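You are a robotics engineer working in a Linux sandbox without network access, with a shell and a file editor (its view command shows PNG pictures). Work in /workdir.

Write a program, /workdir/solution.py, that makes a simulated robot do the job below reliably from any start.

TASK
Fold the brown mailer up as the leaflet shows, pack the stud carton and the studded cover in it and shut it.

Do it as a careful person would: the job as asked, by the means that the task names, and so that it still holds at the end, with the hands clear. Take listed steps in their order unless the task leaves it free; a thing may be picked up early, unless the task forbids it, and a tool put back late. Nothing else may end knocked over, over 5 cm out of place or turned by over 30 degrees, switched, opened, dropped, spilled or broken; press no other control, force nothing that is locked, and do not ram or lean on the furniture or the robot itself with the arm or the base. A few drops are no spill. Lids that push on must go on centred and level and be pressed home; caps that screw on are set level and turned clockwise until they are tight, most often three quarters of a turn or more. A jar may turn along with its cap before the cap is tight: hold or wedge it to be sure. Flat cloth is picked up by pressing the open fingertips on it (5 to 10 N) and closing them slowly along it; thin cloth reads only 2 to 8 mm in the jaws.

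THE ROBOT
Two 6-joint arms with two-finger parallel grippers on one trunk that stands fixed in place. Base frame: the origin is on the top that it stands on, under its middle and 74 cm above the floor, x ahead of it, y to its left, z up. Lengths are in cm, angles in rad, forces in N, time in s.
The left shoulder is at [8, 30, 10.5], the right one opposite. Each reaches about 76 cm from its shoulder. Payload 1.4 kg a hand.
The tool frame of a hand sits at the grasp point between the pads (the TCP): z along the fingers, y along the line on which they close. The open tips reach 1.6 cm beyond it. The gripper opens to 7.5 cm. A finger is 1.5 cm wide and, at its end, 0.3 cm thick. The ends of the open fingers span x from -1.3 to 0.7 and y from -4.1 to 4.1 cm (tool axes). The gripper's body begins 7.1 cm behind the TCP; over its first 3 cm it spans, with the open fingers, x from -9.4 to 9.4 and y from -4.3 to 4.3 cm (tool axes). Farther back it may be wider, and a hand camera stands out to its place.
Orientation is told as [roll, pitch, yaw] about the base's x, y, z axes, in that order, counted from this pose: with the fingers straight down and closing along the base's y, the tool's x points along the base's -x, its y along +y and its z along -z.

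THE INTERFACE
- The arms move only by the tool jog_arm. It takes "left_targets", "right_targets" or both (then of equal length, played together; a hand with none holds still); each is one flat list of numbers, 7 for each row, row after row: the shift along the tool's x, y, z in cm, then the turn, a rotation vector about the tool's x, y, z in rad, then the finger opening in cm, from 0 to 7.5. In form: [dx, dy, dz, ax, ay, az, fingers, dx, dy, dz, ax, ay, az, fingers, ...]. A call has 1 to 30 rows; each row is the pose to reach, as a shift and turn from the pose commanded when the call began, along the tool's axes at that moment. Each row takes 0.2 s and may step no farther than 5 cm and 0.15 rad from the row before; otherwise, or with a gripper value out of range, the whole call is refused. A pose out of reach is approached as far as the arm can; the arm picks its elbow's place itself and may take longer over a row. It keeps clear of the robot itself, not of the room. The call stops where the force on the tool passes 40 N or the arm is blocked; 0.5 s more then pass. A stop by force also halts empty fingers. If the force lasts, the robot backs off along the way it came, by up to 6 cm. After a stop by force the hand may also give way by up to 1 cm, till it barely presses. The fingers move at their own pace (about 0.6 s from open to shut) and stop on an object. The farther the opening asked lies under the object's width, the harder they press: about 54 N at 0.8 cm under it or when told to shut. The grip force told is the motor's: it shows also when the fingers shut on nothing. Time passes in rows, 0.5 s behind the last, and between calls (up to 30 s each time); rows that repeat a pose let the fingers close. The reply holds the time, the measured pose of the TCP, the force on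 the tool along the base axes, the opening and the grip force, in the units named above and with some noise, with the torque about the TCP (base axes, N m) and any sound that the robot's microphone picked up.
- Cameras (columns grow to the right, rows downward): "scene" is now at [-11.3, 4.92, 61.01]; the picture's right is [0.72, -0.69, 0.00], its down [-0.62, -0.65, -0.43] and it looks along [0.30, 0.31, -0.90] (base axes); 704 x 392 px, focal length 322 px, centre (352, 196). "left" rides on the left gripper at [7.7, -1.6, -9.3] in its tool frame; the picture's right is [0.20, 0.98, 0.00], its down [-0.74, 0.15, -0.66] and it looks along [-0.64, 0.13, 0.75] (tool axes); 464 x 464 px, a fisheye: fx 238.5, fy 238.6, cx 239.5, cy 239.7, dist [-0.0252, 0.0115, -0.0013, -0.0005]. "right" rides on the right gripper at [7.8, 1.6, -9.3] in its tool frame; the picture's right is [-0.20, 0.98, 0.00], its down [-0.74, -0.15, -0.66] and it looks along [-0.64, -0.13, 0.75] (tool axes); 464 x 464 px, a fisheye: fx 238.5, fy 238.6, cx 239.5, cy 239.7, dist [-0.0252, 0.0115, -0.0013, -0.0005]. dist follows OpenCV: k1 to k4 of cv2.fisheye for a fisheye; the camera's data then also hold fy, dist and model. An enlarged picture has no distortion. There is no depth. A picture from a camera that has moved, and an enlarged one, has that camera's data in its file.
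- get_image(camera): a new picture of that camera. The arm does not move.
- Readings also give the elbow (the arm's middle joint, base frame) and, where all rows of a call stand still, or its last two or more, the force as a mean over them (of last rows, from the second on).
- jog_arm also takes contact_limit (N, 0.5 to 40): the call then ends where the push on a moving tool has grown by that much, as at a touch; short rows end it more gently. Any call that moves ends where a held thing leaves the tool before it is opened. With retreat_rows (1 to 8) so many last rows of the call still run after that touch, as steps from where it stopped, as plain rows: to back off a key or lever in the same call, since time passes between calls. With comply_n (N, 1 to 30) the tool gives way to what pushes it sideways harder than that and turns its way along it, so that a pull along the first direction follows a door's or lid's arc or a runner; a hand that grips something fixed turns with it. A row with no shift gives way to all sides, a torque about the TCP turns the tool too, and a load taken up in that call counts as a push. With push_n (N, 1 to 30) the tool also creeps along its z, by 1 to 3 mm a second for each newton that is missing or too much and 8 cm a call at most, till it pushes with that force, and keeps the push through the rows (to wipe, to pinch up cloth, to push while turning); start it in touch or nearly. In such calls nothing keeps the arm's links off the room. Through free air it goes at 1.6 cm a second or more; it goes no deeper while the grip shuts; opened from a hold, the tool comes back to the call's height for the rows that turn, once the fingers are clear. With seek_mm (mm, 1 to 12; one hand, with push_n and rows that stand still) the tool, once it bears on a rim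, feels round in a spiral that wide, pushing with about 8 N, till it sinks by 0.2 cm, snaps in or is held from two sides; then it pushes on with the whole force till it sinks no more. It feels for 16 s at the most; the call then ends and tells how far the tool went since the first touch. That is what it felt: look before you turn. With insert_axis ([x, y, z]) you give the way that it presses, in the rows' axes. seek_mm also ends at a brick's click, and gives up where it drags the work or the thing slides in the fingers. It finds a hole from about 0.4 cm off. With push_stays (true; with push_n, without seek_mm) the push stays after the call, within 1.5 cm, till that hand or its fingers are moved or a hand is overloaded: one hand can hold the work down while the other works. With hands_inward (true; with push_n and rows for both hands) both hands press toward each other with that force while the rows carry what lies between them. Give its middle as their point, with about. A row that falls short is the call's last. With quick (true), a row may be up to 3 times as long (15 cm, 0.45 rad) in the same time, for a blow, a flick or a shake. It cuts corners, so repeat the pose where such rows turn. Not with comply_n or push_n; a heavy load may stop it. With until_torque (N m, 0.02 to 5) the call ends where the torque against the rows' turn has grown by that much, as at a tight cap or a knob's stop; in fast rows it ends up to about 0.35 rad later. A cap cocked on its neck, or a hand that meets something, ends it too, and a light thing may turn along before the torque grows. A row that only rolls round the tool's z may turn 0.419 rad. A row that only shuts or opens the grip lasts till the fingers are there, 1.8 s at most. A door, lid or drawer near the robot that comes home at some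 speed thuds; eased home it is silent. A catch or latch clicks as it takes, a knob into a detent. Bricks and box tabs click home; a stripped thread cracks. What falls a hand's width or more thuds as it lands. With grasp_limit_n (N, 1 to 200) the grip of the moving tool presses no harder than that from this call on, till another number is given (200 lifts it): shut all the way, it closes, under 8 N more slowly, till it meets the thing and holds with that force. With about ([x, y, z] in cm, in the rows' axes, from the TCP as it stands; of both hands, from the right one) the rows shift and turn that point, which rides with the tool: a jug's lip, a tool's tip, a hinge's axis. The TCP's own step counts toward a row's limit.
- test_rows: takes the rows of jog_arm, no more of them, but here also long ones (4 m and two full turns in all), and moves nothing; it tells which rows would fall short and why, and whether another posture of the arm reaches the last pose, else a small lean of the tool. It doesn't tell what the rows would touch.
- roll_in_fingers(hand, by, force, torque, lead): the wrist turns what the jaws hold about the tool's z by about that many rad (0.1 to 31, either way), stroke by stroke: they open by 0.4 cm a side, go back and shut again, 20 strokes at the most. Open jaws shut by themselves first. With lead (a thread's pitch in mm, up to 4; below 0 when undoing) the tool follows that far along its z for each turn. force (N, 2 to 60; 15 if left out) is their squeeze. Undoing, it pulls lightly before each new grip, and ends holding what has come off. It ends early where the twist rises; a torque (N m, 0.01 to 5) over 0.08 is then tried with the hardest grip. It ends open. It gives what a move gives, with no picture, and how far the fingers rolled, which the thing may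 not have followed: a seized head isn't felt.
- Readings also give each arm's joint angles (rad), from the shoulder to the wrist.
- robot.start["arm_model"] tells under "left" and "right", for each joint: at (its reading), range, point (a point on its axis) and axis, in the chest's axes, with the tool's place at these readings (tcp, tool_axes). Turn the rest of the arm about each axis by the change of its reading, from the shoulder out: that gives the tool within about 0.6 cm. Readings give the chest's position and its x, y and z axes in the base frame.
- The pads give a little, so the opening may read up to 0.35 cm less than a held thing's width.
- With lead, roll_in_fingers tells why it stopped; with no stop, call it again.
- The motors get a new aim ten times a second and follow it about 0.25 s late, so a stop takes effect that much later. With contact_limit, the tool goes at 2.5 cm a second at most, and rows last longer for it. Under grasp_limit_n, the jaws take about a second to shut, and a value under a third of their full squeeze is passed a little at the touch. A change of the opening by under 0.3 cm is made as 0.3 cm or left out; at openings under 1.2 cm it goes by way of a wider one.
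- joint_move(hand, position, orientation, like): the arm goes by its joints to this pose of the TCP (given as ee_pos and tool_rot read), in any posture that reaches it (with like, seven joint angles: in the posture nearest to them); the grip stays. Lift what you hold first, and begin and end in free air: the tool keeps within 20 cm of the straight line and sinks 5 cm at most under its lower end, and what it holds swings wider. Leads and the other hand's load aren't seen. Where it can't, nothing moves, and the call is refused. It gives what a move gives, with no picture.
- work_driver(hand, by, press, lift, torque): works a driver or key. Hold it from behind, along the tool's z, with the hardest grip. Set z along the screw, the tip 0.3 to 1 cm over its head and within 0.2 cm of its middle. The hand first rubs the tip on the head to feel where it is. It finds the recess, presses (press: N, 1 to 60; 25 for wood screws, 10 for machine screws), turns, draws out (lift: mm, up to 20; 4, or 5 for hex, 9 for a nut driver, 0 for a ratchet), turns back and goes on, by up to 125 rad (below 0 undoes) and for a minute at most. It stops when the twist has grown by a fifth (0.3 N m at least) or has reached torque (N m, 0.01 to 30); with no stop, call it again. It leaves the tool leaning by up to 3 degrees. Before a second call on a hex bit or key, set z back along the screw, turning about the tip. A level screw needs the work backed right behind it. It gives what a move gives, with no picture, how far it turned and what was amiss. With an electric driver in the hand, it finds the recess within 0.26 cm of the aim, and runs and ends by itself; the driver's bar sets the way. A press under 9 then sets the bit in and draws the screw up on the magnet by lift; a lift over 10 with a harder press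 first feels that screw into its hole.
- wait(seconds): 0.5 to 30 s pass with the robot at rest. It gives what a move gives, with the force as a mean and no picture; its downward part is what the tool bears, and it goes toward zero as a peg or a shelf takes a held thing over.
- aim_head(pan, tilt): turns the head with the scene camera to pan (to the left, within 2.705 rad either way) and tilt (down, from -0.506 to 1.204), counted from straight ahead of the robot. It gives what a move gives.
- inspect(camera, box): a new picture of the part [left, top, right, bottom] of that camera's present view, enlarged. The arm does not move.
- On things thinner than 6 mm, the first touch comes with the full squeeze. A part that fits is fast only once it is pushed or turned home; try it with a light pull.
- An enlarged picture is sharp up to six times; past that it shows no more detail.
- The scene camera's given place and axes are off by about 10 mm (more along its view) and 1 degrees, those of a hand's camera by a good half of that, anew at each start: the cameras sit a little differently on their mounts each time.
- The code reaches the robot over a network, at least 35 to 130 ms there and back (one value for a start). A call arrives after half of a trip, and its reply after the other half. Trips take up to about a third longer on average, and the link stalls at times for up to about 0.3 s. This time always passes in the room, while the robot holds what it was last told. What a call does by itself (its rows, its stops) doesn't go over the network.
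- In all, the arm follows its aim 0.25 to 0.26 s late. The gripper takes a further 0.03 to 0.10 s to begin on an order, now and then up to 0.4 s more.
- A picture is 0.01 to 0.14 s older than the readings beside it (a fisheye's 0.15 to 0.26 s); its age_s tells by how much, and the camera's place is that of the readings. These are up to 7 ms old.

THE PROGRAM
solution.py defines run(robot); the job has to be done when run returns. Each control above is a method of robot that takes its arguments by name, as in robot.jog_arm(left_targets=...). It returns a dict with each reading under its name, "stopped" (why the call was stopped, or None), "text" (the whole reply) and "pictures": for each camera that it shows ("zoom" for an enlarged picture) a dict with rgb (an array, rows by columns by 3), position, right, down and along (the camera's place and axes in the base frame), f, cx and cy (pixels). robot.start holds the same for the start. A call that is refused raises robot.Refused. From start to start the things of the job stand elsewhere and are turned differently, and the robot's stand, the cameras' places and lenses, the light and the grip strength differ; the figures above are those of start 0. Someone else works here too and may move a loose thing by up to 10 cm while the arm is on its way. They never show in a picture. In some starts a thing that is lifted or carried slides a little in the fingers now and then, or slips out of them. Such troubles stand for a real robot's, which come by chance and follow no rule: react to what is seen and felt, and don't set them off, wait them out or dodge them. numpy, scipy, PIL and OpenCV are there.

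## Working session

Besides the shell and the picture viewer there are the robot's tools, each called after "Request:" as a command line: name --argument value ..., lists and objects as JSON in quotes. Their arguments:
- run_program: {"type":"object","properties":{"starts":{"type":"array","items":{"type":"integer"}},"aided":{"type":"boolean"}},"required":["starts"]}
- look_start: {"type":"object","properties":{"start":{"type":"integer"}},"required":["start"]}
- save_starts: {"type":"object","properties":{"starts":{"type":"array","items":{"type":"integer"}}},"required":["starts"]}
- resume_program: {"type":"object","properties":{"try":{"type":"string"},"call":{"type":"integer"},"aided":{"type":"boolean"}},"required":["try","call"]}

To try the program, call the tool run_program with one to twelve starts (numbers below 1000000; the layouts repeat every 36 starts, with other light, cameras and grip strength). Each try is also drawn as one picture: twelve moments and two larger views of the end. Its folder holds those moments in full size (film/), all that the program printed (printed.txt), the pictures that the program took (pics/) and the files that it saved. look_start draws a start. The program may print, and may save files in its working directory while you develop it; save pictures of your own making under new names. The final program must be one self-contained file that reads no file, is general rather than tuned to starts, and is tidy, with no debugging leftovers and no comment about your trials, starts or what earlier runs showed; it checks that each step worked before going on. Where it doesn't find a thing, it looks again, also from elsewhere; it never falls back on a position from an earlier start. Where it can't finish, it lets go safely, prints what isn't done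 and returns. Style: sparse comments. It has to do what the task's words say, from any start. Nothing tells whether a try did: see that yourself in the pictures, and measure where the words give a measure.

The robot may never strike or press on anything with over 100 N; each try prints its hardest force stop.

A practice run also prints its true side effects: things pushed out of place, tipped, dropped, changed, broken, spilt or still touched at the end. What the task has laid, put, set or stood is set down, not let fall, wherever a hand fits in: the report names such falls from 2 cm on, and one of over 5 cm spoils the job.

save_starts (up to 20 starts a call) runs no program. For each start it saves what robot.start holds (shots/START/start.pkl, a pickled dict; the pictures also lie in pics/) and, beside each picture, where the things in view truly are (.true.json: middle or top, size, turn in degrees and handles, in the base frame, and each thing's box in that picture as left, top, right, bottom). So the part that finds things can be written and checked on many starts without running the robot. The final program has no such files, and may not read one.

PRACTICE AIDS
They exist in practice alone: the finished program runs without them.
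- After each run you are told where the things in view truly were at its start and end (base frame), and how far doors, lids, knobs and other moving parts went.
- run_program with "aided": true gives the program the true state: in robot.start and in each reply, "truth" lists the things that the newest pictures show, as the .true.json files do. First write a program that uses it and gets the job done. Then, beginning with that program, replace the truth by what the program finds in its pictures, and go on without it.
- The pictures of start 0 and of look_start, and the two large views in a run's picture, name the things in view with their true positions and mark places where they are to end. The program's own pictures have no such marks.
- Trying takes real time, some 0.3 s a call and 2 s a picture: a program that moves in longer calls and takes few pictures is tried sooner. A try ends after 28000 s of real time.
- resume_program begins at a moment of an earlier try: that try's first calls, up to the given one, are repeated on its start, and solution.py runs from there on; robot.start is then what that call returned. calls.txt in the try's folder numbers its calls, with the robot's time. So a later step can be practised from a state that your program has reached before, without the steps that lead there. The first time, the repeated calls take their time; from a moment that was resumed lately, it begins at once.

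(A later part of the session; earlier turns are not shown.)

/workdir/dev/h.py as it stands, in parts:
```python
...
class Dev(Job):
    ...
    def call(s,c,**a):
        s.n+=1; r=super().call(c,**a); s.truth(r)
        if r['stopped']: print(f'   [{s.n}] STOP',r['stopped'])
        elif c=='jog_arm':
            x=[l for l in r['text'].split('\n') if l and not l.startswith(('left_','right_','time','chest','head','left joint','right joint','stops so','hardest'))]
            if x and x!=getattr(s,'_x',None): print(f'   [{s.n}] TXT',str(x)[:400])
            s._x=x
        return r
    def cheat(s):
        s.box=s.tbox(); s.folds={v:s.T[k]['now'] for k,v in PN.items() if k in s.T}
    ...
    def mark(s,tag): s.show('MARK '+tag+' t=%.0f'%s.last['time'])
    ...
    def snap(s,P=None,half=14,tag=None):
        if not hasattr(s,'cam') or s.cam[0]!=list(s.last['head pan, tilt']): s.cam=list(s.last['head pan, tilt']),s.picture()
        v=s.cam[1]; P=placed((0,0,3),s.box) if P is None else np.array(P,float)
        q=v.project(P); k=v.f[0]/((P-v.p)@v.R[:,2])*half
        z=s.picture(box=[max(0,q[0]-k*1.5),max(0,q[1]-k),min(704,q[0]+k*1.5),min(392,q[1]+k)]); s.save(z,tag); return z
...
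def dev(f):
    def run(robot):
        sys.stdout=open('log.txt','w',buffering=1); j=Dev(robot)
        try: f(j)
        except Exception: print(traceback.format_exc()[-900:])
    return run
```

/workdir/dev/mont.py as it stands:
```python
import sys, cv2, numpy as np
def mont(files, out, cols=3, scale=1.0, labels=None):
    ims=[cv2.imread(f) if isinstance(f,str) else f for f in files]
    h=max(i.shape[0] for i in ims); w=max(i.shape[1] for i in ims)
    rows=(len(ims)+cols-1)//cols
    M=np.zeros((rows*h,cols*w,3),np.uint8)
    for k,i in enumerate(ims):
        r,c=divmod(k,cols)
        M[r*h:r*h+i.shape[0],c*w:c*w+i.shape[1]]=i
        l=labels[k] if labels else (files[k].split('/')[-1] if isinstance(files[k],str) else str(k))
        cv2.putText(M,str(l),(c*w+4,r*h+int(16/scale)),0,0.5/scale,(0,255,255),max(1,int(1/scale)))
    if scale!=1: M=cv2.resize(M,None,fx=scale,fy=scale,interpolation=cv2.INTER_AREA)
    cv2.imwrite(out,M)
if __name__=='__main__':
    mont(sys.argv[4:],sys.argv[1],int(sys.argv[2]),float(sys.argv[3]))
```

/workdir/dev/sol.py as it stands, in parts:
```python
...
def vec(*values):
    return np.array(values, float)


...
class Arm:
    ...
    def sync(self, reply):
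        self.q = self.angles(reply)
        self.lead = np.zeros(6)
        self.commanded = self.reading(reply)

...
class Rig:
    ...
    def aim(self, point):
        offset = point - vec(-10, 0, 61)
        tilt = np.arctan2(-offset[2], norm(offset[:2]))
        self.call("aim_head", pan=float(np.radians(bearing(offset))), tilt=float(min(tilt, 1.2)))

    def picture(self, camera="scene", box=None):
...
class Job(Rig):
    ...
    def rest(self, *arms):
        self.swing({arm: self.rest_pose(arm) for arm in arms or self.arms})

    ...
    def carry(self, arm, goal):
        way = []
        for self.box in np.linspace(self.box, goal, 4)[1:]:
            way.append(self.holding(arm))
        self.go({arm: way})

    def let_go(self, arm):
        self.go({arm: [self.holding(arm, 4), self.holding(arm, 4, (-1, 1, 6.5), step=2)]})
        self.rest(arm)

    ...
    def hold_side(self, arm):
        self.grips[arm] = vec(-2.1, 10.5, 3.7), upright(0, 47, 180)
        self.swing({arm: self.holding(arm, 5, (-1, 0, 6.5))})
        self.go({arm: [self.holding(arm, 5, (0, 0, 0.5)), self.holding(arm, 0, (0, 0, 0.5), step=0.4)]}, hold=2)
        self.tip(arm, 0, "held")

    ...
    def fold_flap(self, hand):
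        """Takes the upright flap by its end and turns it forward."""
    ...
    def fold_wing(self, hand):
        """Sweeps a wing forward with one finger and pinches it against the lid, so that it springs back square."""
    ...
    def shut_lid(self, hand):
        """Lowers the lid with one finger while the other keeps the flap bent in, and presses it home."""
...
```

```bash
cd /workdir; cat src/50_fold.py src/60_lid.py; cat dev/h.py; cat solution.py | tail -60
```

```text
    def on(self, arm, point, axes, opening=0.0, step=1.5, finger=0):
        """A pose told for the left hand in the box's frame, mirrored for the right hand.

        With `finger` (1 or -1) the point is the tip of the finger on that side of the tool's y.
        """
        mirror, spin = np.diag([1.0, arm.side, 1.0]), rz(self.box[2])
        middle = vec(*point) - finger * opening / 2 * axes[:, 1]
        return placed(mirror @ middle, self.box), spin @ mirror @ axes @ mirror, opening, step

    def press(self, arm, x, y, axes, opening=0.0, above=8):
        """Holds the box down by a panel that lies on the table."""
        self.swing({arm: self.on(arm, (x, y, above), axes, opening)})
        self.go({arm: [self.on(arm, (x, y, 1), axes, opening), self.on(arm, (x, y, -1.8), axes, opening, TOUCH)]})

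    def leave(self, arm, by):
        self.go({arm: [self.shifted(arm, rz(self.box[2]) @ (vec(*by) * [1, arm.side, 1]))]}, step=2.5)
        self.rest(arm)

    def find_table_edge(self):
        """Feels for the table's far edge with light taps beside the blank."""
        def at(x, z, step=1.5):
            return vec(x, self.box[1] - 21, z), upright(10, 25, 190), 0, step

        near, far = self.box[0] + 6, self.box[0] + 30
        self.swing({self.right: at((near + far) / 2, 4)})
        while far - near > 1:
            x = (near + far) / 2
            self.go({self.right: [at(x, 1.5), at(x, -1.2, TOUCH)]})
            self.rep(self.right)
            near, far = (near, x) if self.where(self.right)[0][2] < -0.7 else (x, far)
            self.go({self.right: [at(x, 1.5)]})
        self.leave(self.right, (0, 0, 4))
        return near - 0.5

    def clasp(self, arm, name, point, heading, folds, opening=0.0, step=1.0, flip=1):
        """The pose with the jaws on both faces of a panel, one pad against its outer face."""
        R, t = panel_frames((0, 0, 0), folds)[name]
        along = vec(cos(heading), sin(heading), 0)
        axes = R @ np.c_[flip * np.cross(UP, along), flip * UP, along]
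        return self.on(arm, R @ vec(*point, THICK / 2) + t, axes, opening, step, -flip)

    def raise_front(self):
        """Tips the blank over the table's edge to get hold of the front wall, and creases that wall."""
        hand, helper = self.left, self.right

        def wall(angle, opening=0.0, shift=(0, 0, 0), step=1.0):
            p, *rest = self.clasp(hand, "front", (-9.3, 6.5), -30, {"front": angle}, opening, step)
            return p + rz(self.box[2]) @ shift, *rest

        def flap(z, step=1.5):
            return self.on(helper, (27, 1, z), upright(-30, 35, 150), 0, step)

        pivot = self.edge - self.box[0]
        self.swing({helper: flap(4), hand: wall(66, OPEN, (-5.6, 0, 1))})
        self.go({hand: [wall(66, OPEN, (-5.6, 0, -2.4))], helper: [flap(1)]})
        self.go({helper: [flap(THICK - 5 * (27 - pivot) / (12.3 + pivot), 0.3)]})
        self.show("tipped"); self.snap(half=20)
        self.go({hand: [wall(50, OPEN, (-1.4, 0, -2), 0.6)]})
        self.go({helper: [flap(0, 0.3), flap(5)]})
        self.show("on pad"); self.snap(half=20)
        self.go({hand: [wall(50, 3, (-1.2, 0, -1.2), 0.3), wall(50, 0, (0, 0, 0.3), 0.2)]}, hold=3)
        self.tip(hand, 0, "gripped"); self.snap(half=20)
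        self.rest(helper)
        self.go({hand: [wall(angle, 0, (0, 0, 0.3)) for angle in np.linspace(50, 146, 9)]})
        self.call("wait", seconds=6)
        self.tip(hand, 0, "over"); self.snap(half=20)
        self.go({hand: [wall(angle, 0, (0, 0, 0.3)) for angle in (125, 105, 85)]})
        self.box = vec(self.box[0], -2, 0)
        self.go({hand: [wall(83, 0, (0, 0, 0.3)), wall(83), wall(83, 3, (-1.5, 0, 0)), wall(83, 3, (-1.5, 2, 5))]})
        self.show("front")
        self.folds["front"] = 83
        self.rest(hand)

    def raise_back(self):
        """Lifts the overhanging flap to get hold of a back ear, and creases the back wall by that ear."""
        hand, helper, ear = self.left, self.right, ("back ear", 1)
        begin, end = self.box, vec(27, -9, 4)

        def wall(angle, bend, z, share=0.0, opening=0.0, out=0.0, step=1.0):
            self.box = begin + share * (end - begin)
            p, *rest = self.clasp(hand, ear, (9.3, 14.2), -114, {"back": angle, ear: bend}, opening, step, flip=-1)
            return p + rz(self.box[2]) @ vec(0.4 * out, out, z), *rest

        def flap(y, z, lean=65, step=1.5):
            return self.on(helper, (26, y, z), upright(lean - 18, lean, 160 - 1.1 * lean), 0, step)

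        self.swing({helper: flap(13, 4, 50), hand: wall(12, 45, 3, opening=6, out=6)})
        self.go({helper: [flap(12, -3, 60), flap(6.5, -3), flap(6.5, 6.5, step=0.6)], hand: [wall(12, 38, -2, opening=6, out=5)]})
        self.show("lifted"); self.snap(half=24)
        self.go({hand: [wall(12, 38, -2, opening=6, step=0.6)]})
        self.show("forked")
        self.go({hand: [wall(12, 38, -1.3, opening=3, step=0.3), wall(12, 38, 1.5, step=0.3)]}, hold=3)
        self.tip(hand, 0, "gripped"); self.snap(half=24)
        self.go({hand: [wall(35, 30, 2.3)]})
        self.show("35")
        self.folds["back"] = 35
        self.leave(helper, (0, 6, 0))
        for key in [(65, 22, 2.3), (90, 0, 2.6, 0.2), (115, -24, 1.6, 0.7), (132, -24, 0.5, 1), (148, -22, 0.3, 1)]:
            self.go({hand: [wall(*key)]})
            self.tip(hand, 0, key)
        self.call("wait", seconds=6)
        self.snap(half=24)
        self.go({hand: [wall(130, -24, 0.3, 1), wall(112, -24, 0.5, 1), wall(98, -22, 0.8, 1)]})
        self.show("back at rest")
        self.go({hand: [self.shifted(hand, 0, 4)]})
        self.folds["back"] = 82
        self.leave(hand, (2, 4, 4))
        self.show("back")

    def holding(self, arm, opening=0.0, by=(0, 0, 0), roll=0.0, step=1.0):
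        """The pose of a hand that holds the box, shifted `by`; `roll` lifts the box's other end."""
        (point, axes), tilt, pivot = self.grips[arm], rx(-roll), vec(0, 10.8, 0)
        return self.on(arm, pivot + tilt @ (point + by - pivot), tilt @ axes, opening, step)

    def carry(self, arm, goal):
        way = []
        for self.box in np.linspace(self.box, goal, 4)[1:]:
            way.append(self.holding(arm))
        self.go({arm: way})

    def let_go(self, arm):
        self.go({arm: [self.holding(arm, 4), self.holding(arm, 4, (-1, 1, 6.5), step=2)]})
        self.rest(arm)

    def hold_front(self, arm):
        self.grips[arm] = vec(-6.15, 6.5, 3), upright(-90, 25, 90)
        self.swing({arm: self.holding(arm, 5, (-0.7, 2.4, 6))})
        self.go({arm: [self.holding(arm, 5, (-0.7, 0, 0.5)), self.holding(arm, 0, (0, 0, 0.5), step=0.4)]}, hold=2)
        self.folds["front"] = 90
        self.tip(arm, 0, "held")

    def hold_side(self, arm):
        self.grips[arm] = vec(-2.1, 10.5, 3.7), upright(0, 47, 180)
        self.swing({arm: self.holding(arm, 5, (-1, 0, 6.5))})
        self.go({arm: [self.holding(arm, 5, (0, 0, 0.5)), self.holding(arm, 0, (0, 0, 0.5), step=0.4)]}, hold=2)
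        self.tip(arm, 0, "held")

    def prop_back(self, arm):
        """Pushes the sagging back wall upright, so that its ears stay below the side walls' tops."""
        def at(x, y, z, step=1.5):
            return self.on(arm, (x, y, z), rz(-8) @ upright(0, 55, 90), 0, step)

        self.swing({arm: at(12, 16, 8)})
        self.go({arm: [at(12, 8.5, 8), at(8, 8.5, 8), at(6.5, 8.5, 8, 0.4)]})
        self.folds["back"] = 90
        self.tip(arm, 0, "propped")

    def fold_ears(self, hand):
        sweeps = {("back ear", 8.6): {-35: (45, 37, 84), 60: (48, 40, 82), 145: (53, 47, 100)},
                  ("front ear", -8.6): {-35: (-7, 35, 142), 60: (11, 38, 140), 145: (20, 38, 112)}}
        for (kind, x), postures in sweeps.items():
            def at(angle, up=0.0, step=1.0):
                R, t = panel_frames((0, 0, 0), {**self.folds, (kind, 1): angle})[kind, 1]
                return self.on(hand, R @ vec(x, 14.3, -0.5) + t + up * vec(0, 0.7, 1),
                               upright(*between(angle, postures)), 0, step)

            self.swing({hand: at(-35, 4)})
            self.go({hand: [at(angle) for angle in np.linspace(-35, 145, 10)]})
            self.call("wait", seconds=5)
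            self.tip(hand, 0, kind)
            self.go({hand: [at(110), at(85), at(60, 1), at(60, 5, 2)]})
            self.folds[kind, hand.side] = 80
            self.show(kind)

    def roll_side(self, hand, holder, first):
        """One finger stands the outer wall up, the other rolls the inner wall over, and both press it home."""
        def at(y, z, lean, opening=0.0, step=1.0):
            return self.on(hand, (-0.8, y, z), rx(-lean) @ ry(-np.interp(y, (11, 21), (36, 12))) @ DOWN, opening, step, 1)

        clicks = self.clicks
        self.swing({hand: at(26, 3.5, 48)})
        self.go({holder: [self.holding(holder, roll=11, step=0.3)]})
        self.show("rolled"); self.snap(half=18)
        self.go({hand: [at(24.5, 1.2, 48), at(21.5, 1.2, 48)]})
        self.go({hand: [at(20.5, 4.5, 48)], holder: [self.holding(holder, step=0.3)]})
        self.show("under")
        self.go({hand: [at(20, 4.5, 50, 4), at(16.5, 4.5, 52, 6), at(11, 4.5, 52, 6)]})
        self.tip(hand, 1, "up")
        self.go({hand: [at(11, 4.5, 33, 5.7, 0.5)]})
        self.tip(hand, 1, "caged"); self.snap(half=18)
        if first:
            self.let_go(holder)
            self.show("free")
            self.prop_back(holder)
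            self.snap(half=18)
        self.go({hand: [at(11.1, 4.5, 12, 5.6, 0.5), at(11.1, 3.5, 0, 4.7, 0.5)]})
        self.tip(hand, 1, "backed")
        self.go({hand: [at(11.1, 2.2, 0, 3.5, 0.3), at(11.1, 1.4, 0, 2.3, 0.3)]})
        self.tip(hand, 1, "low")
        self.go({hand: [at(10.5, 1.5, 0, 0, 0.2)]}, hold=2)
        self.tip(hand, 1, "squeezed")
        self.grips[hand] = vec(-0.8, 10.5, 2.5), upright(0, 36, 180)
        self.seat_tabs(hand, clicks)

    def seat_tabs(self, hand, clicks):
        """Slides the lightly shut jaws down the doubled wall until its tabs click into the floor."""
        for force in (6, 5, 7, 6, 5):
            if self.clicks > clicks:
                break
            self.go({hand: [self.holding(hand, 1.3, step=0.2), self.holding(hand, 1.3, 1.5 * UP, step=0.5)]}, hold=1)
            self.go({hand: [self.holding(hand, 0, 1.5 * UP)]}, hold=6, grasp_limit_n=force)
            self.tip(hand, 0, f"light {self.last[hand.name + '_finger_force']}")
            self.go({hand: [self.holding(hand, 0, -2.5 * UP, step=0.2)]}, hold=2)
            self.tip(hand, 0, f"slid {self.clicks}")
        self.go({hand: [self.holding(hand, 2.5, -UP), self.holding(hand, 2.5)]}, grasp_limit_n=200)
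        self.go({hand: [self.holding(hand, step=0.3)]}, hold=2)
        self.folds.update({(kind, hand.side): 90 for kind in ("outer", "top", "inner", "front ear", "back ear")})
        self.tip(hand, 0, f"held {self.last[hand.name + '_finger_force']}")

    def fold_flap(self, hand):
        """Takes the upright flap by its end and turns it forward."""
        def at(angle, opening=0.0, y=6.8, step=1.0):
            R, t = panel_frames((0, 0, 0), {"back": 90, "flap": angle})["flap"]
            return self.on(hand, R @ vec(27.3, y, THICK / 2) + t, ry(-angle) @ upright(-90, 90, 90), opening, step)

        self.swing({hand: at(0, 6, 13)})
        self.go({hand: [at(0, 6), at(0, step=0.6)]}, hold=2)
        self.tip(hand, 0, "clasped")
        self.trace(hand, [at(angle) for angle in (25, 50, 75, 95, 112)], 1.5)
        self.call("wait", seconds=5)
        self.tip(hand, 0, "turned"); self.snap(half=18)
        self.go({hand: [at(95), at(75), at(70, 3.5), at(70, 3.5, 14, 2)]})
        self.folds["flap"] = 65
        self.show("flap")

    def fold_wing(self, hand):
        """Sweeps a wing forward with one finger and pinches it against the lid, so that it springs back square."""
        def at(angle, opening, out=0.0, step=1.0):
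            folds = {"back": 90, "lid": max(0, 10 * sin(1.7 * angle)), ("wing", 1): angle}
            R, t = panel_frames((0, 0, 0), folds)["wing", 1]
            return self.on(hand, R @ vec(17.8, 13.7 + out, -0.15) + t, upright(-90, 83, 90), opening, step, -1)

        self.swing({hand: at(-28, 2, 4)})
        self.go({hand: [at(angle, np.clip(2 + angle / 20, 2, 6)) for angle in np.linspace(-28, 110, 8)]})
        self.tip(hand, -1, "poked")
        self.trace(hand, [at(110, 5), at(130, 3.7, step=0.5), at(150, 2.4, step=0.3), at(150, 2.3)], 1.5)
        self.call("wait", seconds=6)
        self.tip(hand, -1, "pinched")
        self.go({hand: [self.on(hand, (3.2, y, 11.8), upright(-90, 83, 90), OPEN) for y in (7, 13)]})
        self.folds["wing", hand.side] = 90
        self.show("wing")

    def shut_lid(self, hand):
        """Lowers the lid with one finger while the other keeps the flap bent in, and presses it home."""
        def at(lid, flap, on_lid, on_flap, up=0.0, step=0.7):
            frames = panel_frames((0, 0, 0), {"back": 90, "lid": lid, "flap": flap})
            a, b = (frames[name][0] @ vec(24.26 + x, 1, -0.1) + frames[name][1]
                    for name, x in (("lid", -on_lid), ("flap", on_flap)))
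            axes = ry(-bearing((a - b)[::2])) @ upright(-90, 35, 90)
            return self.on(hand, (a + b) / 2 + up * UP, axes, norm(a - b), step)

        def astride(x, z, opening, step=1.0):
            return self.on(hand, (x, 1, z), upright(-90, 35, 90), opening, step, 1)

        self.swing({hand: astride(7.5, 23, 5.5)})
        self.go({hand: [astride(7.3, 18, 5.7)]})
        self.tip(hand, 1, "poke")
        self.trace(hand, [at(15, 100, 2.5, 4), at(30, 105, 3.3, 4), at(45, 112, 4, 3.8), at(54, 120, 4.5, 3.6),
                          at(60, 120, 4.5, 3.4), at(66, 118, 4.5, 3.2), at(73, 106, 4.5, 2.2)], 1.5)
        self.snap(half=16)
        self.go({hand: [astride(-1.5, 8, 6.5), astride(-3.5, 6, 6.5, TOUCH)]})
        self.call("wait", seconds=6)
        self.tip(hand, 1, "pressed")
        self.go({hand: [astride(-3.5, 12, 6.5)]})
        self.folds.update(lid=90, flap=90)
        self.rest(hand)
import sys,glob,pickle,hashlib,os,time,traceback,importlib
sys.path.insert(0,'/workdir/dev')
_src=''.join(open(f).read() for f in sorted(glob.glob('/workdir/src/*.py')))
if not os.path.exists('/workdir/dev/sol.py') or open('/workdir/dev/sol.py').read()!=_src:
    open(f'/workdir/dev/sol.{os.getpid()}','w').write(_src); os.replace(f'/workdir/dev/sol.{os.getpid()}','/workdir/dev/sol.py')
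sys.dont_write_bytecode=True; importlib.invalidate_caches()
import sol
from sol import *
np.set_printoptions(precision=2,suppress=True,linewidth=200)
SH={'front wall':'FW','back wall':'BW','left front ear':'lFE','right front ear':'rFE','left back ear':'lBE','right back ear':'rBE','left outer wall':'lOW','right outer wall':'rOW','left wall top':'lWT','right wall top':'rWT','left inner wall':'lIW','right inner wall':'rIW','lid':'LID','left lid wing':'lWG','right lid wing':'rWG','tuck flap':'FLAP','brown mailer':'box'}
PN={'FW':'front','BW':'back','LID':'lid','FLAP':'flap',**{c+a:(b,g) for c,g in(('l',1),('r',-1)) for a,b in dict(FE='front ear',BE='back ear',OW='outer',WT='top',IW='inner',WG='wing').items()}}
def key(r): return hashlib.md5(repr([r['time'],list(r['left_joint angles']),list(r['right_joint angles'])]).encode()).hexdigest()[:12]
def _gs(s):
    return {k:v for k,v in s.__dict__.items() if not (isinstance(v,np.ndarray) and v.size>5000)}
View.__getstate__=_gs
class Dev(Job):
    def __init__(s,robot,state=None):
        if 'arm_model' in robot.start and robot.start['time']<0.5:
            super().__init__(robot); s.n=0; s.T={}; s.truth(robot.start)
        else:
            f=f'/workdir/states/{key(robot.start)}.pkl'
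            if state or not os.path.exists(f):
                st=os.getcwd().split('start')[-1]
                c=[(abs(float(g.split('_')[-1][:-4])-robot.start['time']),-os.path.getmtime(g),g) for g in glob.glob(f'/workdir/states/s{st}_*.pkl')]
                f=min(c)[2]; print('nearest state',f,robot.start['time'])
            s.__dict__.update(pickle.load(open(f,'rb'))); s.robot=robot; s.last=robot.start
            for k in ('folds','things','grips'): s.__dict__.setdefault(k,{})
            s.__dict__.setdefault('clicks',0)
            for a in s.arms: a.easy=np.clip(a.limits, [-1.3, -0.6, 0.8, -1.3, 0.5, -2], [1.3, 1.3, 2.8, 1.5, 2.6, 2])
    def truth(s,r):
        for t in r.get('truth') or []:
            n=t['name'].replace('brown mailer ',''); s.T[SH.get(n,n)]=t
    def call(s,c,**a):
        s.n+=1; r=super().call(c,**a); s.truth(r)
        if r['stopped']: print(f'   [{s.n}] STOP',r['stopped'])
        elif c=='jog_arm':
            x=[l for l in r['text'].split('\n') if l and not l.startswith(('left_','right_','time','chest','head','left joint','right joint','stops so','hardest'))]
            if x and x!=getattr(s,'_x',None): print(f'   [{s.n}] TXT',str(x)[:400])
            s._x=x
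        return r
    def cheat(s):
        s.box=s.tbox(); s.folds={v:s.T[k]['now'] for k,v in PN.items() if k in s.T}
    def play(s,rows,*a,**k):
        n=max(map(len,rows.values())); c=t=99
        for i in range(n):
            L,R=[x.balls(*rows[x][min(i,len(rows[x])-1)]) if x in rows else x.balls() for x in s.arms]
            c=min(c,(cdist(L[:,:3],R[:,:3])-L[:,3:]-R[:,3]).min()); B=np.vstack([L,R]); t=min(t,(norm(B[:,:2])-B[:,3]).min()-TRUNK_RADIUS)
        if c<5 or t<.5: print(f'   [{s.n+1}] TIGHT arms {c:.1f} trunk {t:.1f}')
        return super().play(rows,*a,**k)
    def go(s,w,*a,**k):
        super().go(w,*a,**k)
        if getattr(s,'verbose',0): s.tip(list(w)[0],s.verbose if s.verbose!=2 else 0,'.')
    def log(s,*a): print(f'[{s.n}]',*a)
    def keep(s):
        if 'start' not in os.getcwd(): return
        d={k:v for k,v in s.__dict__.items() if k not in('robot','last','snap','verbose')}
        f=f'/workdir/states/{key(s.last)}.pkl'; pickle.dump(d,open(f,'wb'))
        g=f"/workdir/states/s{os.getcwd().split('start')[-1]}_{s.last['time']}.pkl"
        if os.path.lexists(g): os.remove(g)
        os.symlink(f,g)
    def mark(s,tag): s.show('MARK '+tag+' t=%.0f'%s.last['time'])
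    def titem(s,n):
        t=s.T.get({'carton':'stud carton','cover':'studded cover'}[n]); return t and vec(*t['centre'][:2],t['yaw'])
    def miss(s,n,p):
        t=s.titem(n); return '' if t is None else 'err %.1f %.1f %.0f'%(*(p-t)[:2],wrap(p[2]-t[2],180))
    def tbox(s):
        m=s.T['box']; return vec(*m['centre'][:2],wrap(m['yaw']+90))
    def show(s,tag=''):
        s.keep()
        if 'box' not in s.T: return s.log(tag)
        m=s.T['box']
        s.log(tag,'box',s.tbox(),f"tilt {m['tilt']}" if m.get('tilt') else '',' '.join(f"{k}={s.T[k]['now']:.0f}" for k in SH.values() if k in s.T and abs(s.T[k].get('now',0))>=1.5))
    def rep(s,a):
        p,R=s.where(a); c,C=a.pose()
        print(f'     {a.name[0]} p',p,'dp',p-c,'dR',np.degrees(turn_of(R@C.T)).round(1),'F',s.last[a.name+'_ft_force'],'op',s.gap(a))
    def tip(s,a,f=0,tag=''):
        p,R=s.where(a); t=(p+a.side*f*R[:,1]*s.gap(a)/2-[*s.box[:2],0])@rz(s.box[2])*[1,a.side,1]
        s.show(f"{tag} tip {t} F{s.last[a.name+'_ft_force']} op {s.gap(a)}")
    def snap(s,P=None,half=14,tag=None):
        if not hasattr(s,'cam') or s.cam[0]!=list(s.last['head pan, tilt']): s.cam=list(s.last['head pan, tilt']),s.picture()
        v=s.cam[1]; P=placed((0,0,3),s.box) if P is None else np.array(P,float)
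        q=v.project(P); k=v.f[0]/((P-v.p)@v.R[:,2])*half
        z=s.picture(box=[max(0,q[0]-k*1.5),max(0,q[1]-k),min(704,q[0]+k*1.5),min(392,q[1]+k)]); s.save(z,tag); return z
    def save(s,v,tag=None):
        cv2.imwrite(f'v{s.n:03d}{tag or ""}.png',(v.rgb if isinstance(v,View) else v)[...,::-1])
def dev(f):
    def run(robot):
        sys.stdout=open('log.txt','w',buffering=1); j=Dev(robot)
        try: f(j)
        except Exception: print(traceback.format_exc()[-900:])
    return run
import sys; sys.path.insert(0,'/workdir/dev')
from h import *
def main(j):
    L,R=j.arms
    if j.grips:
        j.hold_side(R); j.carry(R,vec(28,-4,0)); j.let_go(R)
        j.pack('carton',-3.9); j.pack('cover',3.9); j.mark('packed'); j.snap(half=16)
    j.hold_side(L); j.carry(L,vec(28,6,-6)); j.fold_wing(R); j.rest(R); j.let_go(L); j.mark('right')
    j.hold_side(R); j.carry(R,vec(28,-6,6)); j.fold_flap(L); j.fold_wing(L); j.let_go(R); j.mark('left'); j.snap(half=18)
    j.verbose=-1; j.shut_lid(L); j.mark('done'); j.snap(half=18)
run=dev(main)
```

```bash
cd /workdir; cat dev/s_prep.py; cat dev/dry.py; cat dev/last.sh; tail -5 runs/058_start13/calls.txt
```

```text
import sys; sys.path.insert(0,'/workdir/dev')
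from h import *
def main(j):
    j.rest(); j.locate_blank(); j.show(f'{j.box}')
    for a in j.arms: j.survey(a,5)
    j.calibrate(); j.mark(f'{j.box}'); print(j.left.fit,j.right.fit,j.head_fit,j.res[42:].std(),len(j.sightings),sep='\n')
    j.square_blank()
    for a in j.arms: j.survey(a,7)
    j.calibrate(); j.mark(f'{j.box}'); print(j.left.fit,j.right.fit,j.head_fit,j.res[42:].std(),len(j.sightings),sep='\n')
    j.snap(half=25)
run=dev(main)
import sys; sys.path[:0]=['/workdir/dev','/workdir']
from fake import *
import solution
os.chdir('/tmp')
r,j=dry(**eval('dict(%s)'%(sys.argv[1] if len(sys.argv)>1 else '')))
try: solution.main(j)
finally: j.show('end')
cd /workdir; n=$(ls runs | sort -V | tail -1 | cut -d_ -f1)
for d in runs/${n}_*; do echo "== $d"; tail -n ${T:-70} $d/log.txt | cut -c1-260; done
f=$(ls runs/${n}_*/v*.png 2>/dev/null); [ -n "$f" ] && python3 dev/mont.py viz/a.png ${1:-3} ${2:-0.6} $f; true
382 813.0 s get_image
383 814.0 s inspect
384 816.2 s aim_head
385 816.3 s get_image
386 817.2 s inspect
```

```bash
cd /workdir; cat dev/fake.py; cat dev/des.py
```

```text
# rough offline stand-in for the robot (own MuJoCo model), for dry runs and move design
import mujoco, pickle, copy
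from h import *
from mont import mont
S0=pickle.load(open('/workdir/shots/0/start.pkl','rb'))
def f(v,s=.01): return ' '.join('%.6g'%(x*s) for x in np.ravel(v))
class Fake:
    class Refused(Exception): pass
    def __init__(s,box=(23,0,0),mu=0.5,muf=0.72,items=((19,47,67),(2,53,-77)),angles={},edge=37,low=0,homes=None):
        s.A={h:Arm(h,S0) for h in('left','right')};mesh=[]
        def M(v,extra=''):
            mesh.append(f'<mesh name="m{len(mesh)}" vertex="{f(v)}"/>');return f'<geom type="mesh" mesh="m{len(mesh)-1}" {extra}/>'
        def B(lo,hi,extra=''): return f'<geom type="box" pos="{f((vec(*lo)+hi)/2)}" size="{f(abs(vec(*hi)-lo)/2)}" {extra}/>'
        C=lambda n:f'name="{n}" class="card"'
        R_=lambda n,x0,x1,y0,y1:B((x0,y0,0),(x1,y1,.3),C(n))
        P_=lambda n,pts:M([(x,y,z) for x,y in pts for z in(0,.3)],C(n))
        def J(n,p,ax,L,g,kids=''): return f'<body name="{n}"><joint name="{n}" pos="{f([*p,.15])}" axis="{f(ax,1)}" stiffness="{.0046*L}" damping="{.0003*L}" armature="2e-5" range="{-140 if n[1:] in("FE","BE","WG") else low} {175 if n[1:] in("WG","LAP") else 140}" solreflimit="0.004 1"/>{g}{kids}</body>'
        LR=(('l',1),('r',-1))
        def ears(t,e): return ''.join(J(c+t,(0,10.49*g),(g,0,0),5.5,P_(c+t,[(e*x,g*y) for x,y in[(12.05,10.5),(11.8,13.74),(10.46,16.24),(6.88,16.24),(6.48,15.85),(6.48,10.5)]])) for c,g in LR)
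        wings=''.join(J(c+'WG',(0,9.7*g),(g,0,0),11,P_(c+'WG',[(x,g*y) for x,y in[(12.6,9.7),(12.75,10.67),(13.35,11.8),(14.25,12.7),(15.9,13.85),(17.65,14.85),(21.8,14.85),(23.62,9.7)]])) for c,g in LR)
        flap=J('FLAP',(24.26,0),(0,-1,0),18.4,P_('FLAP',[(x,g*y) for g in(1,-1) for x,y in[(24.26,9.22),(27.5,9.22),(28.6,8.93),(29.4,8.12),(29.7,7)]]))
        sides=''.join(J(c+'OW',(0,10.83*g),(g,0,0),12.3,R_(c+'OW',-6.24,6.24,10.83*g,16.94*g),J(c+'WT',(0,16.94*g),(g,0,0),11.8,R_(c+'WT',-5.9,5.9,16.94*g,17.6*g),J(c+'IW',(0,17.6*g),(g,0,0),11.8,R_(c+'IW',-5.75,5.75,17.6*g,23.5*g)))) for c,g in LR)
        body=f'<body name="box" pos="{f([box[0],box[1],0])}" euler="0 0 {box[2]}"><freejoint/>'+R_('floor',-6.15,6.15,-10.83,10.83)+J('FW',(-6.15,0),(0,1,0),21,R_('FW',-12.28,-6.15,-10.49,10.49),ears('FE',-1))+J('BW',(6.15,0),(0,-1,0),21,R_('BW',6.15,12.24,-10.49,10.49),ears('BE',1)+J('LID',(12.24,0),(0,-1,0),19.4,R_('LID',12.24,24.26,-9.7,9.7),wings+flap))+sides+'</body>'
        for n,it,sz,col in zip(('carton','cover'),items,((8.5,5,2),(7.8,5.4,1.8)),('.1 .25 .7 1','.9 .9 .9 1')):
            body+=f'<body name="{n}" pos="{f([it[0],it[1],sz[2]/2+(it[3] if len(it)>3 else 0)])}" euler="0 0 {it[2]}"><freejoint/><geom name="{n}" type="box" size="{f(sz,.005)}" mass=".04" rgba="{col}" friction=".5"/></body>'
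        act='';eq=''
        for h,a in s.A.items():
            c=h[0];T=lambda v:(np.array(v,float)-TIP)@a.R0.T+a.p0
            G=lambda n:f'name="{c}.{n}" contype="{4 if c=="l" else 8}" conaffinity="{11 if c=="l" else 7}" friction="{muf}" rgba=".15 .15 .15 1" mass=".1" condim="4"'
            bx=lambda x,y,z:T([(i,j,k) for i in x for j in y for k in z])
            cap=lambda p,q,r,n:f'<geom type="capsule" fromto="{f([p,q])}" size="{r/100}" {G(n)}/>'
            p=a.points
            ax=a.axes;knee=p[2]+.06*(p[3]-p[2])+.22*np.cross(p[3]-p[2],ax[2]);hub=p[5]+3.7*ax[5]
            g=[cap(p[0],p[1],3,'sh'),cap(p[1],p[2],3.4,'upper'),cap(p[2],knee,4.5,'elbow')+cap(knee,p[3],3.4,'fore'),cap(p[3],hub,3.4,'w1')+cap(hub,hub+7.7*ax[4],3.3,'wm'),cap(hub,p[5],2.9,'w2'),
               M(bx((-9.6,.5),(-4.3,4.3),(-8.7,-6.6)),G('palm'))+cap(T([-4.45,0,-10]),T([-4.45,0,-14]),2.9,'motor')+M(bx((7,9.6),(-1.7*a.side-1.3,-1.7*a.side+1.3),(-12.3,-9.6)),G('cam'))+cap(T([-2,0,-12.4]),T([7,-1.6*a.side,-11.3]),.6,'stalk')]
            for i in range(6):
                body+=f'<body gravcomp="1"><joint name="{c}{i}" pos="{f(p[i])}" axis="{f(a.axes[i],1)}" damping="{[5,5,5,1.5,1.5,1][i]}" armature=".03" frictionloss="{[.35,.63,.84,.1,.16,.07][i]}" solimpfriction=".99 .999 .001"/>{g[i]}'
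                act+=f'<position joint="{c}{i}" kp="{[80,80,80,20,20,10][i]}"/>'
            for k,sg in enumerate((1,-1)):
                sec=[(-.65,1.6,.3),(-4.1,-2.3,1.35),(-6,-3.7,2.1),(-10.2,-5.3,2.9),(-10.2,-6.6,2.9)]
                v=''.join(M(T([(x,sg*y,z) for x0,z,t in sec[u:u+2] for x in(.55,x0) for y in(0,t)]),G("f%d%s"%(k,"'"*u)).replace('mass=".1"','mass=".025"')) for u in range(4))
                body+=f'<body gravcomp="1"><joint name="{c}f{k}" type="slide" axis="{f(a.R0[:,1]*sg,1)}" damping="300" range="0 .0375"/>{v}</body>'
            act+=f'<position joint="{c}f0" kp="20000" forcerange="-100 100"/>';eq+=f'<joint joint1="{c}f0" joint2="{c}f1" solref=".004 1" solimp=".99 .999 .001"/>'
            body+='</body>'*6
        for c in 'lr':
            for n in('OW','WT','IW'): eq+=f'<joint name="e{c}{n}" joint1="{c}{n}" polycoef="1.5708 0 0 0 0" active="false" solref=".01 1"/>'
        s.m=m=mujoco.MjModel.from_xml_string(f'<mujoco><option timestep=".002" integrator="implicitfast" cone="elliptic" impratio="3"/><default><geom solref=".004 1" solimp=".95 .99 .001"/><default class="card"><geom density="90" friction="{mu}" rgba=".8 .62 .42 1"/></default></default><asset>{"".join(mesh)}</asset><worldbody>'+B((-30,-70,-3),(edge,80,0),f'name="table" friction=".7" rgba=".62 .62 .64 1"')+f'<geom name="trunk" type="cylinder" size=".025 .25" pos="0 0 .25" contype="2" conaffinity="0" rgba=".1 .1 .1 1"/><geom type="plane" pos="0 0 -.74" size="3 3 1" rgba=".5 .5 .5 1"/>{body}</worldbody><equality>{eq}</equality><actuator>{act}</actuator></mujoco>')
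        s.d=d=mujoco.MjData(m);s.N=[n for n in SH.values() if n!='box'];s.ix=np.array([m.joint(n).qposadr[0] for n in s.N])
        for n,v in angles.items():
            v=v if isinstance(v,tuple) else (v,v);i=m.joint(n).qposadr[0];d.qpos[i],m.qpos_spring[i]=np.radians(v)
        s.q={};s.cmd={};s.op={}
        for k,(h,a) in enumerate(s.A.items()):
            s.q[h]=a.zero.copy() if not homes else a.solve(*Job.rest_pose(None,a)[:2])[0]
            s.cmd[h]=a.chain(s.q[h])[:2];s.op[h]=7.5;i=m.joint(h[0]+'0').qposadr[0];d.qpos[i:i+6]=d.ctrl[7*k:7*k+6]=s.q[h]-a.zero;d.qpos[i+6:i+8]=d.ctrl[7*k+6]=.0375
        s.head=[0,1.1];s.hits={};s.film=[];s.every=None;s.sound='';mujoco.mj_forward(m,d);s.step(.2,d.ctrl.copy())
        s.start={**s.reply(),'arm_model':S0['arm_model'],'time':0}
    def step(s,T,ctrl):
        m,d=s.m,s.d;c0=d.ctrl.copy();n=int(round(T/.02));F=np.zeros(6)
        for i in range(n):
            d.ctrl[:]=c0+(ctrl-c0)*(i+1)/n;mujoco.mj_step(m,d,10)
            th=d.qpos[s.ix];r=m.qpos_spring[s.ix];r=np.where(th>r,np.maximum(r,.55*(th-.122)),np.minimum(r,th+.384));r+=np.maximum(.63*(th-.122)-r,0)*.02/3*(th>r);m.qpos_spring[s.ix]=r
            for c in 'lr':
                a=np.cumsum([d.joint(c+n).qpos[0] for n in('OW','WT','IW')])
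                if abs(10.83+np.cos(a)@[6.11,.66,5.9]-10.2)<.2 and abs(a[2]-4.71)<.15 and not d.eq_active[m.equality(f'e{c}OW').id]:
                    s.sound='click'
                    for n_ in('OW','WT','IW'): d.eq_active[m.equality(f'e{c}{n_}').id]=1
            if i%3==0:
                for k in np.nonzero((m.geom_contype[d.contact.geom]>2).any(1))[0]:
                    mujoco.mj_contactForce(m,d,int(k),F);key='/'.join(sorted((m.geom(int(g)).name for g in d.contact.geom[k]),key=lambda x:'.' not in x));s.hits[key]=max(s.hits.get(key,0),F[0])
            if s.every and round(d.time/.02)%round(s.every/.02)==0: s.film.append((d.time,d.qpos.copy()))
    def reply(s):
        d=s.d;r={'stopped':None,'text':'','heard':s.sound,'time':round(d.time,2),'chest position':S0['chest position'],'head pan, tilt':s.head};s.sound=''
        for h,a in s.A.items():
            i=s.m.joint(h[0]+'0').qposadr[0];q=d.qpos[i:i+6]+a.zero;p,R=a.chain(q)[:2]
            r.update({h+'_joint angles':np.insert(q,2,0),h+'_ee_pos':p-R@TIP,h+'_tool_rot':Rotation.from_matrix(R@DOWN).as_euler('xyz'),h+'_opening':round(100*(d.qpos[i+6]+d.qpos[i+7]),2),h+'_ft_force':[0,0,0]})
        r['truth']=[{'name':n,'now':round(np.degrees(d.joint(n).qpos[0]),1)} for n in s.N]
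        for n,b,o in(('box','box',-90),('stud carton','carton',0),('studded cover','cover',0)):
            R=d.body(b).xmat.reshape(3,3);r['truth'].append({'name':n,'centre':(d.body(b).xpos*100).round(1),'yaw':round(bearing(R[:,0])+o,1),'tilt':round(np.degrees(np.arccos(min(1,R[2,2]))))})
        return r
    def jog_arm(s,left_targets=None,right_targets=None,grasp_limit_n=None,**k):
        T={h:np.reshape(t,(-1,7)) for h,t in(('left',left_targets),('right',right_targets)) if t is not None};c0=dict(s.cmd)
        for h,t in T.items():
            z=np.vstack([np.zeros(7),t]);Rs=Rotation.from_rotvec(z[:,3:6])
            if norm(np.diff(z[:,:3],axis=0)).max()>5 or (Rs[:-1].inv()*Rs[1:]).magnitude().max()>.15 or len(t)>30: raise s.Refused('step')
            if grasp_limit_n: s.m.actuator_forcerange[6+7*(h=='right')]=vec(-2,2)*min(grasp_limit_n,50)
        for i in range(len(t)):
            ctrl=s.d.ctrl.copy()
            for h,t in T.items():
                a=s.A[h];p0,R0=c0[h];R=R0@turn(t[i,3:6]);p=p0+R0@(t[i,:3]-TIP)+R@TIP;s.cmd[h]=p,R
                s.q[h],_=a.solve(p,R,s.q[h]);o=7*(h=='right');ctrl[o:o+6]=s.q[h]-a.zero;ctrl[o+6]=t[i,6]/200
            s.step(.2,ctrl)
        s.step(.5,ctrl);return s.reply()
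    def test_rows(s,**k): return {'stopped':None,'text':'ok'}
    def wait(s,seconds): s.step(seconds,s.d.ctrl.copy());return s.reply()
    def aim_head(s,pan,tilt): s.head=[pan,tilt];return s.reply()
    def render(s,p,R,rays,d=None):
        d=d or s.d;h,w=rays.shape[:2];v=unit(rays)@R.T;g=np.zeros(h*w,np.int32);t=np.zeros(h*w);n=np.zeros(h*w*3)
        mujoco.mj_multiRay(s.m,d,np.array(p,float)/100,v.ravel(),None,1,-1,g,t,n,h*w,5.)
        n=n.reshape(-1,3);sh=.55+.3*np.abs(n@unit([-.3,.4,.85]))+.15*np.abs((n*v.reshape(-1,3)).sum(1))
        return (s.m.geom_rgba[g,:3]*sh[:,None]*255*(g>=0)[:,None]).astype(np.uint8).reshape(h,w,3),g.reshape(h,w)
    def get_image(s,camera,box=None):
        if camera=='scene':
            R=rz(np.degrees(s.head[0]))@ry(np.degrees(s.head[1]))@np.array([[0,0,1],[-1,0,0],[0,-1,0]]);p=vec(-9.5,0,61);c={'f':300.,'cx':352,'cy':196};w,h=704,392
            if box is not None:
                k=min(704/(box[2]-box[0]),704/(box[3]-box[1]));w,h=int((box[2]-box[0])*k),int((box[3]-box[1])*k);c={'f':300*k,'cx':(352-box[0])*k,'cy':(196-box[1])*k}
            u,v=np.meshgrid(np.arange(w)+.5,np.arange(h)+.5);rays=np.dstack([(u-c['cx'])/c['f'],(v-c['cy'])/c['f'],u*0+1])
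        else:
            a=s.A[camera];c0=S0['pictures'][camera];p0,R0=a.reading(S0);p1,R1=a.reading(s.reply())
            p=p1+R1@R0.T@(c0['position']-p0);R=R1@R0.T@np.c_[c0['right'],c0['down'],c0['along']];c={'f':238.,'cx':232,'cy':232,'model':'fisheye','dist':[0,0,0,0]}
            u,v=np.meshgrid(np.arange(464)-231.5,np.arange(464)-231.5);r=np.hypot(u,v);rays=np.dstack([u/r*np.sin(r/238),v/r*np.sin(r/238),np.cos(r/238)])
            s.m.geom(camera[0]+'.cam').rgba[3]=0
        c.update(rgb=s.render(p,R,rays)[0],position=p,right=R[:,0],down=R[:,1],along=R[:,2]);s.m.geom_rgba[:,3]=1
        return {'stopped':None,'text':'','pictures':{'zoom' if box is not None else camera:c}}
    def inspect(s,camera,box): return s.get_image(camera,box)
    def view(s,az=180,el=40,at=(23,0,5),half=20,size=(300,240),qpos=None):
        d=s.d
        if qpos is not None: d=mujoco.MjData(s.m);d.qpos[:]=qpos;mujoco.mj_forward(s.m,d)
        R=rz(az+180)@ry(el)@np.array([[0,0,1],[-1,0,0],[0,-1,0]]);u,v=np.meshgrid(np.arange(size[0])-size[0]/2,np.arange(size[1])-size[1]/2);F=size[0]/2/half*90
        hide=[s.m.geom(n).id for n in('trunk','l.sh','r.sh','l.upper','r.upper','l.elbow','r.elbow')];c=s.m.geom_rgba.copy();s.m.geom_rgba[s.m.geom_contype==4]=[.4,.6,.9,1];s.m.geom_rgba[s.m.geom_contype==8]=[.5,.8,.5,1];s.m.geom_rgba[hide,3]=0
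        im,g=s.render(vec(*at)-90*R[:,2],R,np.dstack([u/F,v/F,u*0+1]),d);s.m.geom_rgba[:]=c
        im[1:,1:][(g[1:,1:]!=g[:-1,1:])|(g[1:,1:]!=g[1:,:-1])]//=2;return im[...,::-1].copy()
    def strip(s,views,n=8,cols=4,t0=0,t1=1e9,out='/workdir/viz/a.png'):
        F=[x for x in s.film if t0<=x[0]<=t1];F=[F[i] for i in np.linspace(0,len(F)-1,n).astype(int)]
        mont([s.view(qpos=q,**v) for v in views for t,q in F],out,cols,1,['%.1f'%t for v in views for t,q in F])
class Dry(Dev):
    def mark(s,tag): s.show(tag)
    def snap(s,*a,**k): pass
    def save(s,*a,**k): pass
    def show(s,tag=''):
        super().show('t=%.1f '%s.last['time']+tag);h=s.robot.hits
        if h: print('        hits',' '.join(f'{k}:{v:.1f}' for k,v in h.items() if v>.02))
        h.clear()
def dry(**k):
    r=Fake(homes=True,**k);r.every=.2;j=Dry(r);j.cheat();return r,j
TRAY=dict(FW=(89,83),BW=(89,83),**{c+n:(90,80) for c in'lr' for n in('FE','BE','OW','WT','IW')})
from fake import *
import itertools
class P0: start=S0
J=Job(P0); J.box=vec(24.5,0,0); L,Rr=J.arms
def ik(a,pose):
    q,m=a.solve(*pose[:2]); return q,m,np.degrees(np.minimum(q-a.limits[0],a.limits[1]-q).min())
def B(a,pose): return a.balls(ik(a,pose)[0],pose[2])
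def gapb(A,C): return (cdist(A[:,:3],C[:,:3])-A[:,3:]-C[:,3]).min()
def trunk(A): return (norm(A[:,:2])-A[:,3]).min()-TRUNK_RADIUS
def panels(A,folds,skip=2):
    fr=panel_frames(J.box,folds)
    return {n:gapb(A[skip:],lifted(p@fr[n][0].T+fr[n][1],.15)) for n,p in PANEL_POINTS.items()}
def table(b,edge=99):
    dx=b[:,0]-edge;z=b[:,2]
    return (np.where((dx>0)&(z>0),np.hypot(dx,z),np.maximum(dx,z))-b[:,3])
def own(arm,b): return gapb(b[:36],np.array([[*arm.base[:2],z,5] for z in(2,6,10)]))
def rate(arm,ps,folds,edge=99,skip=4,q=None):
    q,m=arm.solve(*ps[:2],q);b=arm.balls(q,ps[2]);pn=panels(b,folds,skip)
    return q,m,np.degrees(np.minimum(q-arm.limits[0],arm.limits[1]-q).min()),table(b,edge)[skip:].min(),trunk(b),own(arm,b),pn
def tell(tag,arm,ps,folds,edge=99,skip=4,q=None):
    q,m,l,t,tr,o,pn=rate(arm,ps,folds,edge,skip,q)
    print(tag,'q',np.degrees(q).round(),f'miss {m:.1f} lim {l:.0f} table {t:.1f} trunk {tr:.1f} own {o:.1f}',{k:round(float(v),1) for k,v in pn.items() if v<.7});return q
def hlt(R):
    u=-R[:,2];lean=np.degrees(np.arccos(u[2]));tw=bearing(u);H=turn(np.radians(lean)*vec(-sin(tw),cos(tw),0)).T@R@DOWN
    return round(bearing(H[:,0])),round(lean),round(tw)
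def design(keys,arm=L,edge=99,opening=0,finger=0,skip=4,others=None,R0=None,smooth=1.,want=.8,lim=.4,show=True):
    """keys: (tip, folds, ignore[, extra(R)])"""
    K=[]
    for k in keys:
        fr=panel_frames(J.box,k[1]);K.append(np.vstack([p@fr[n][0].T+fr[n][1] for n,p in PANEL_POINTS.items() if n not in k[2]]))
    def one(q,i):
        k=keys[i];p,R=arm.pose(q);b=arm.balls(q,opening);H=lambda x:np.maximum(x,0)
        r=[5*(p+finger*opening/2*R[:,1]-placed(k[0],J.box)),8*H(lim-np.minimum(q-arm.limits[0],arm.limits[1]-q)),H(np.where(b[:,3]>2,3,1.)-table(b,edge))[skip:],
           1.5*H(np.minimum(b[:,3]*want,2)-(cdist(b[:,:3],K[i]).min(1)-b[:,3]))[skip:],H(2-(norm(b[:,:2])-b[:,3]-TRUNK_RADIUS)),[H(4-own(arm,b))],[.3*(1+R[2,2])]]
        if others is not None: r.append(H(2.5-((cdist(b[:,:3],others[:,:3])-others[:,3]).min(1)-b[:,3])))
        if len(k)>3: r.append(np.atleast_1d(k[3](R)))
        return np.concatenate(r)
    q=None;Q=[]
    for k in keys: q,_=arm.solve(placed(k[0],J.box),upright(*(R0 or(0,30,90))),q);Q.append(q)
    for it in range(4):
        for i in (range(len(keys)) if it%2==0 else range(len(keys))[::-1]):
            nb=[Q[j] for j in((i-1,) if it==0 else(i-1,i+1)) if 0<=j<len(keys)]
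            Q[i]=least_squares(lambda q:np.concatenate([one(q,i)]+[smooth*(q-n) for n in nb]),Q[i] if it or not i else Q[i-1],max_nfev=30).x
    cost=sum((one(q,i)**2).sum() for i,q in enumerate(Q))
    if show:
        for k,q in zip(keys,Q):
            o=hlt(rz(-J.box[2])@arm.pose(q)[1]);tell(f'{np.round(k[0],1)} {o}',arm,J.on(arm,k[0],upright(*o),opening,1,finger),k[1],edge,skip,q)
        print('cost',round(cost,1))
    return cost,Q
```

```bash
cd /workdir; cat > solution.py <<'E'
import sys; sys.path.insert(0,'/workdir/dev')
from h import *
def main(j):
    L,R=j.arms
    for a in j.arms: a.sync(j.last)
    j.call('wait',seconds=.5); j.aim(vec(26,0,0)); j.picture()
    j.cheat(); j.things={}; j.rest(); j.mark('packed')
    j.hold_side(L); j.carry(L,vec(28,6,-6)); j.fold_wing(R); j.rest(R); j.let_go(L); j.mark('right')
    j.hold_side(R); j.carry(R,vec(28,-6,6)); j.fold_flap(L); j.fold_wing(L); j.let_go(R); j.mark('left'); j.snap(half=18)
    j.verbose=-1; j.shut_lid(L); j.mark('done'); j.snap(half=18)
run=dev(main)
E
sed -n 340,352p runs/058_start13/calls.txt
```

```text
340 760.9 s jog_arm
341 762.5 s jog_arm
342 763.9 s jog_arm
343 765.6 s jog_arm
344 767.4 s jog_arm
345 769.1 s jog_arm
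346 771.7 s jog_arm
347 773.3 s aim_head
348 773.3 s get_image
349 774.1 s inspect
350 775.9 s aim_head
351 776.0 s get_image
352 776.8 s inspect
```

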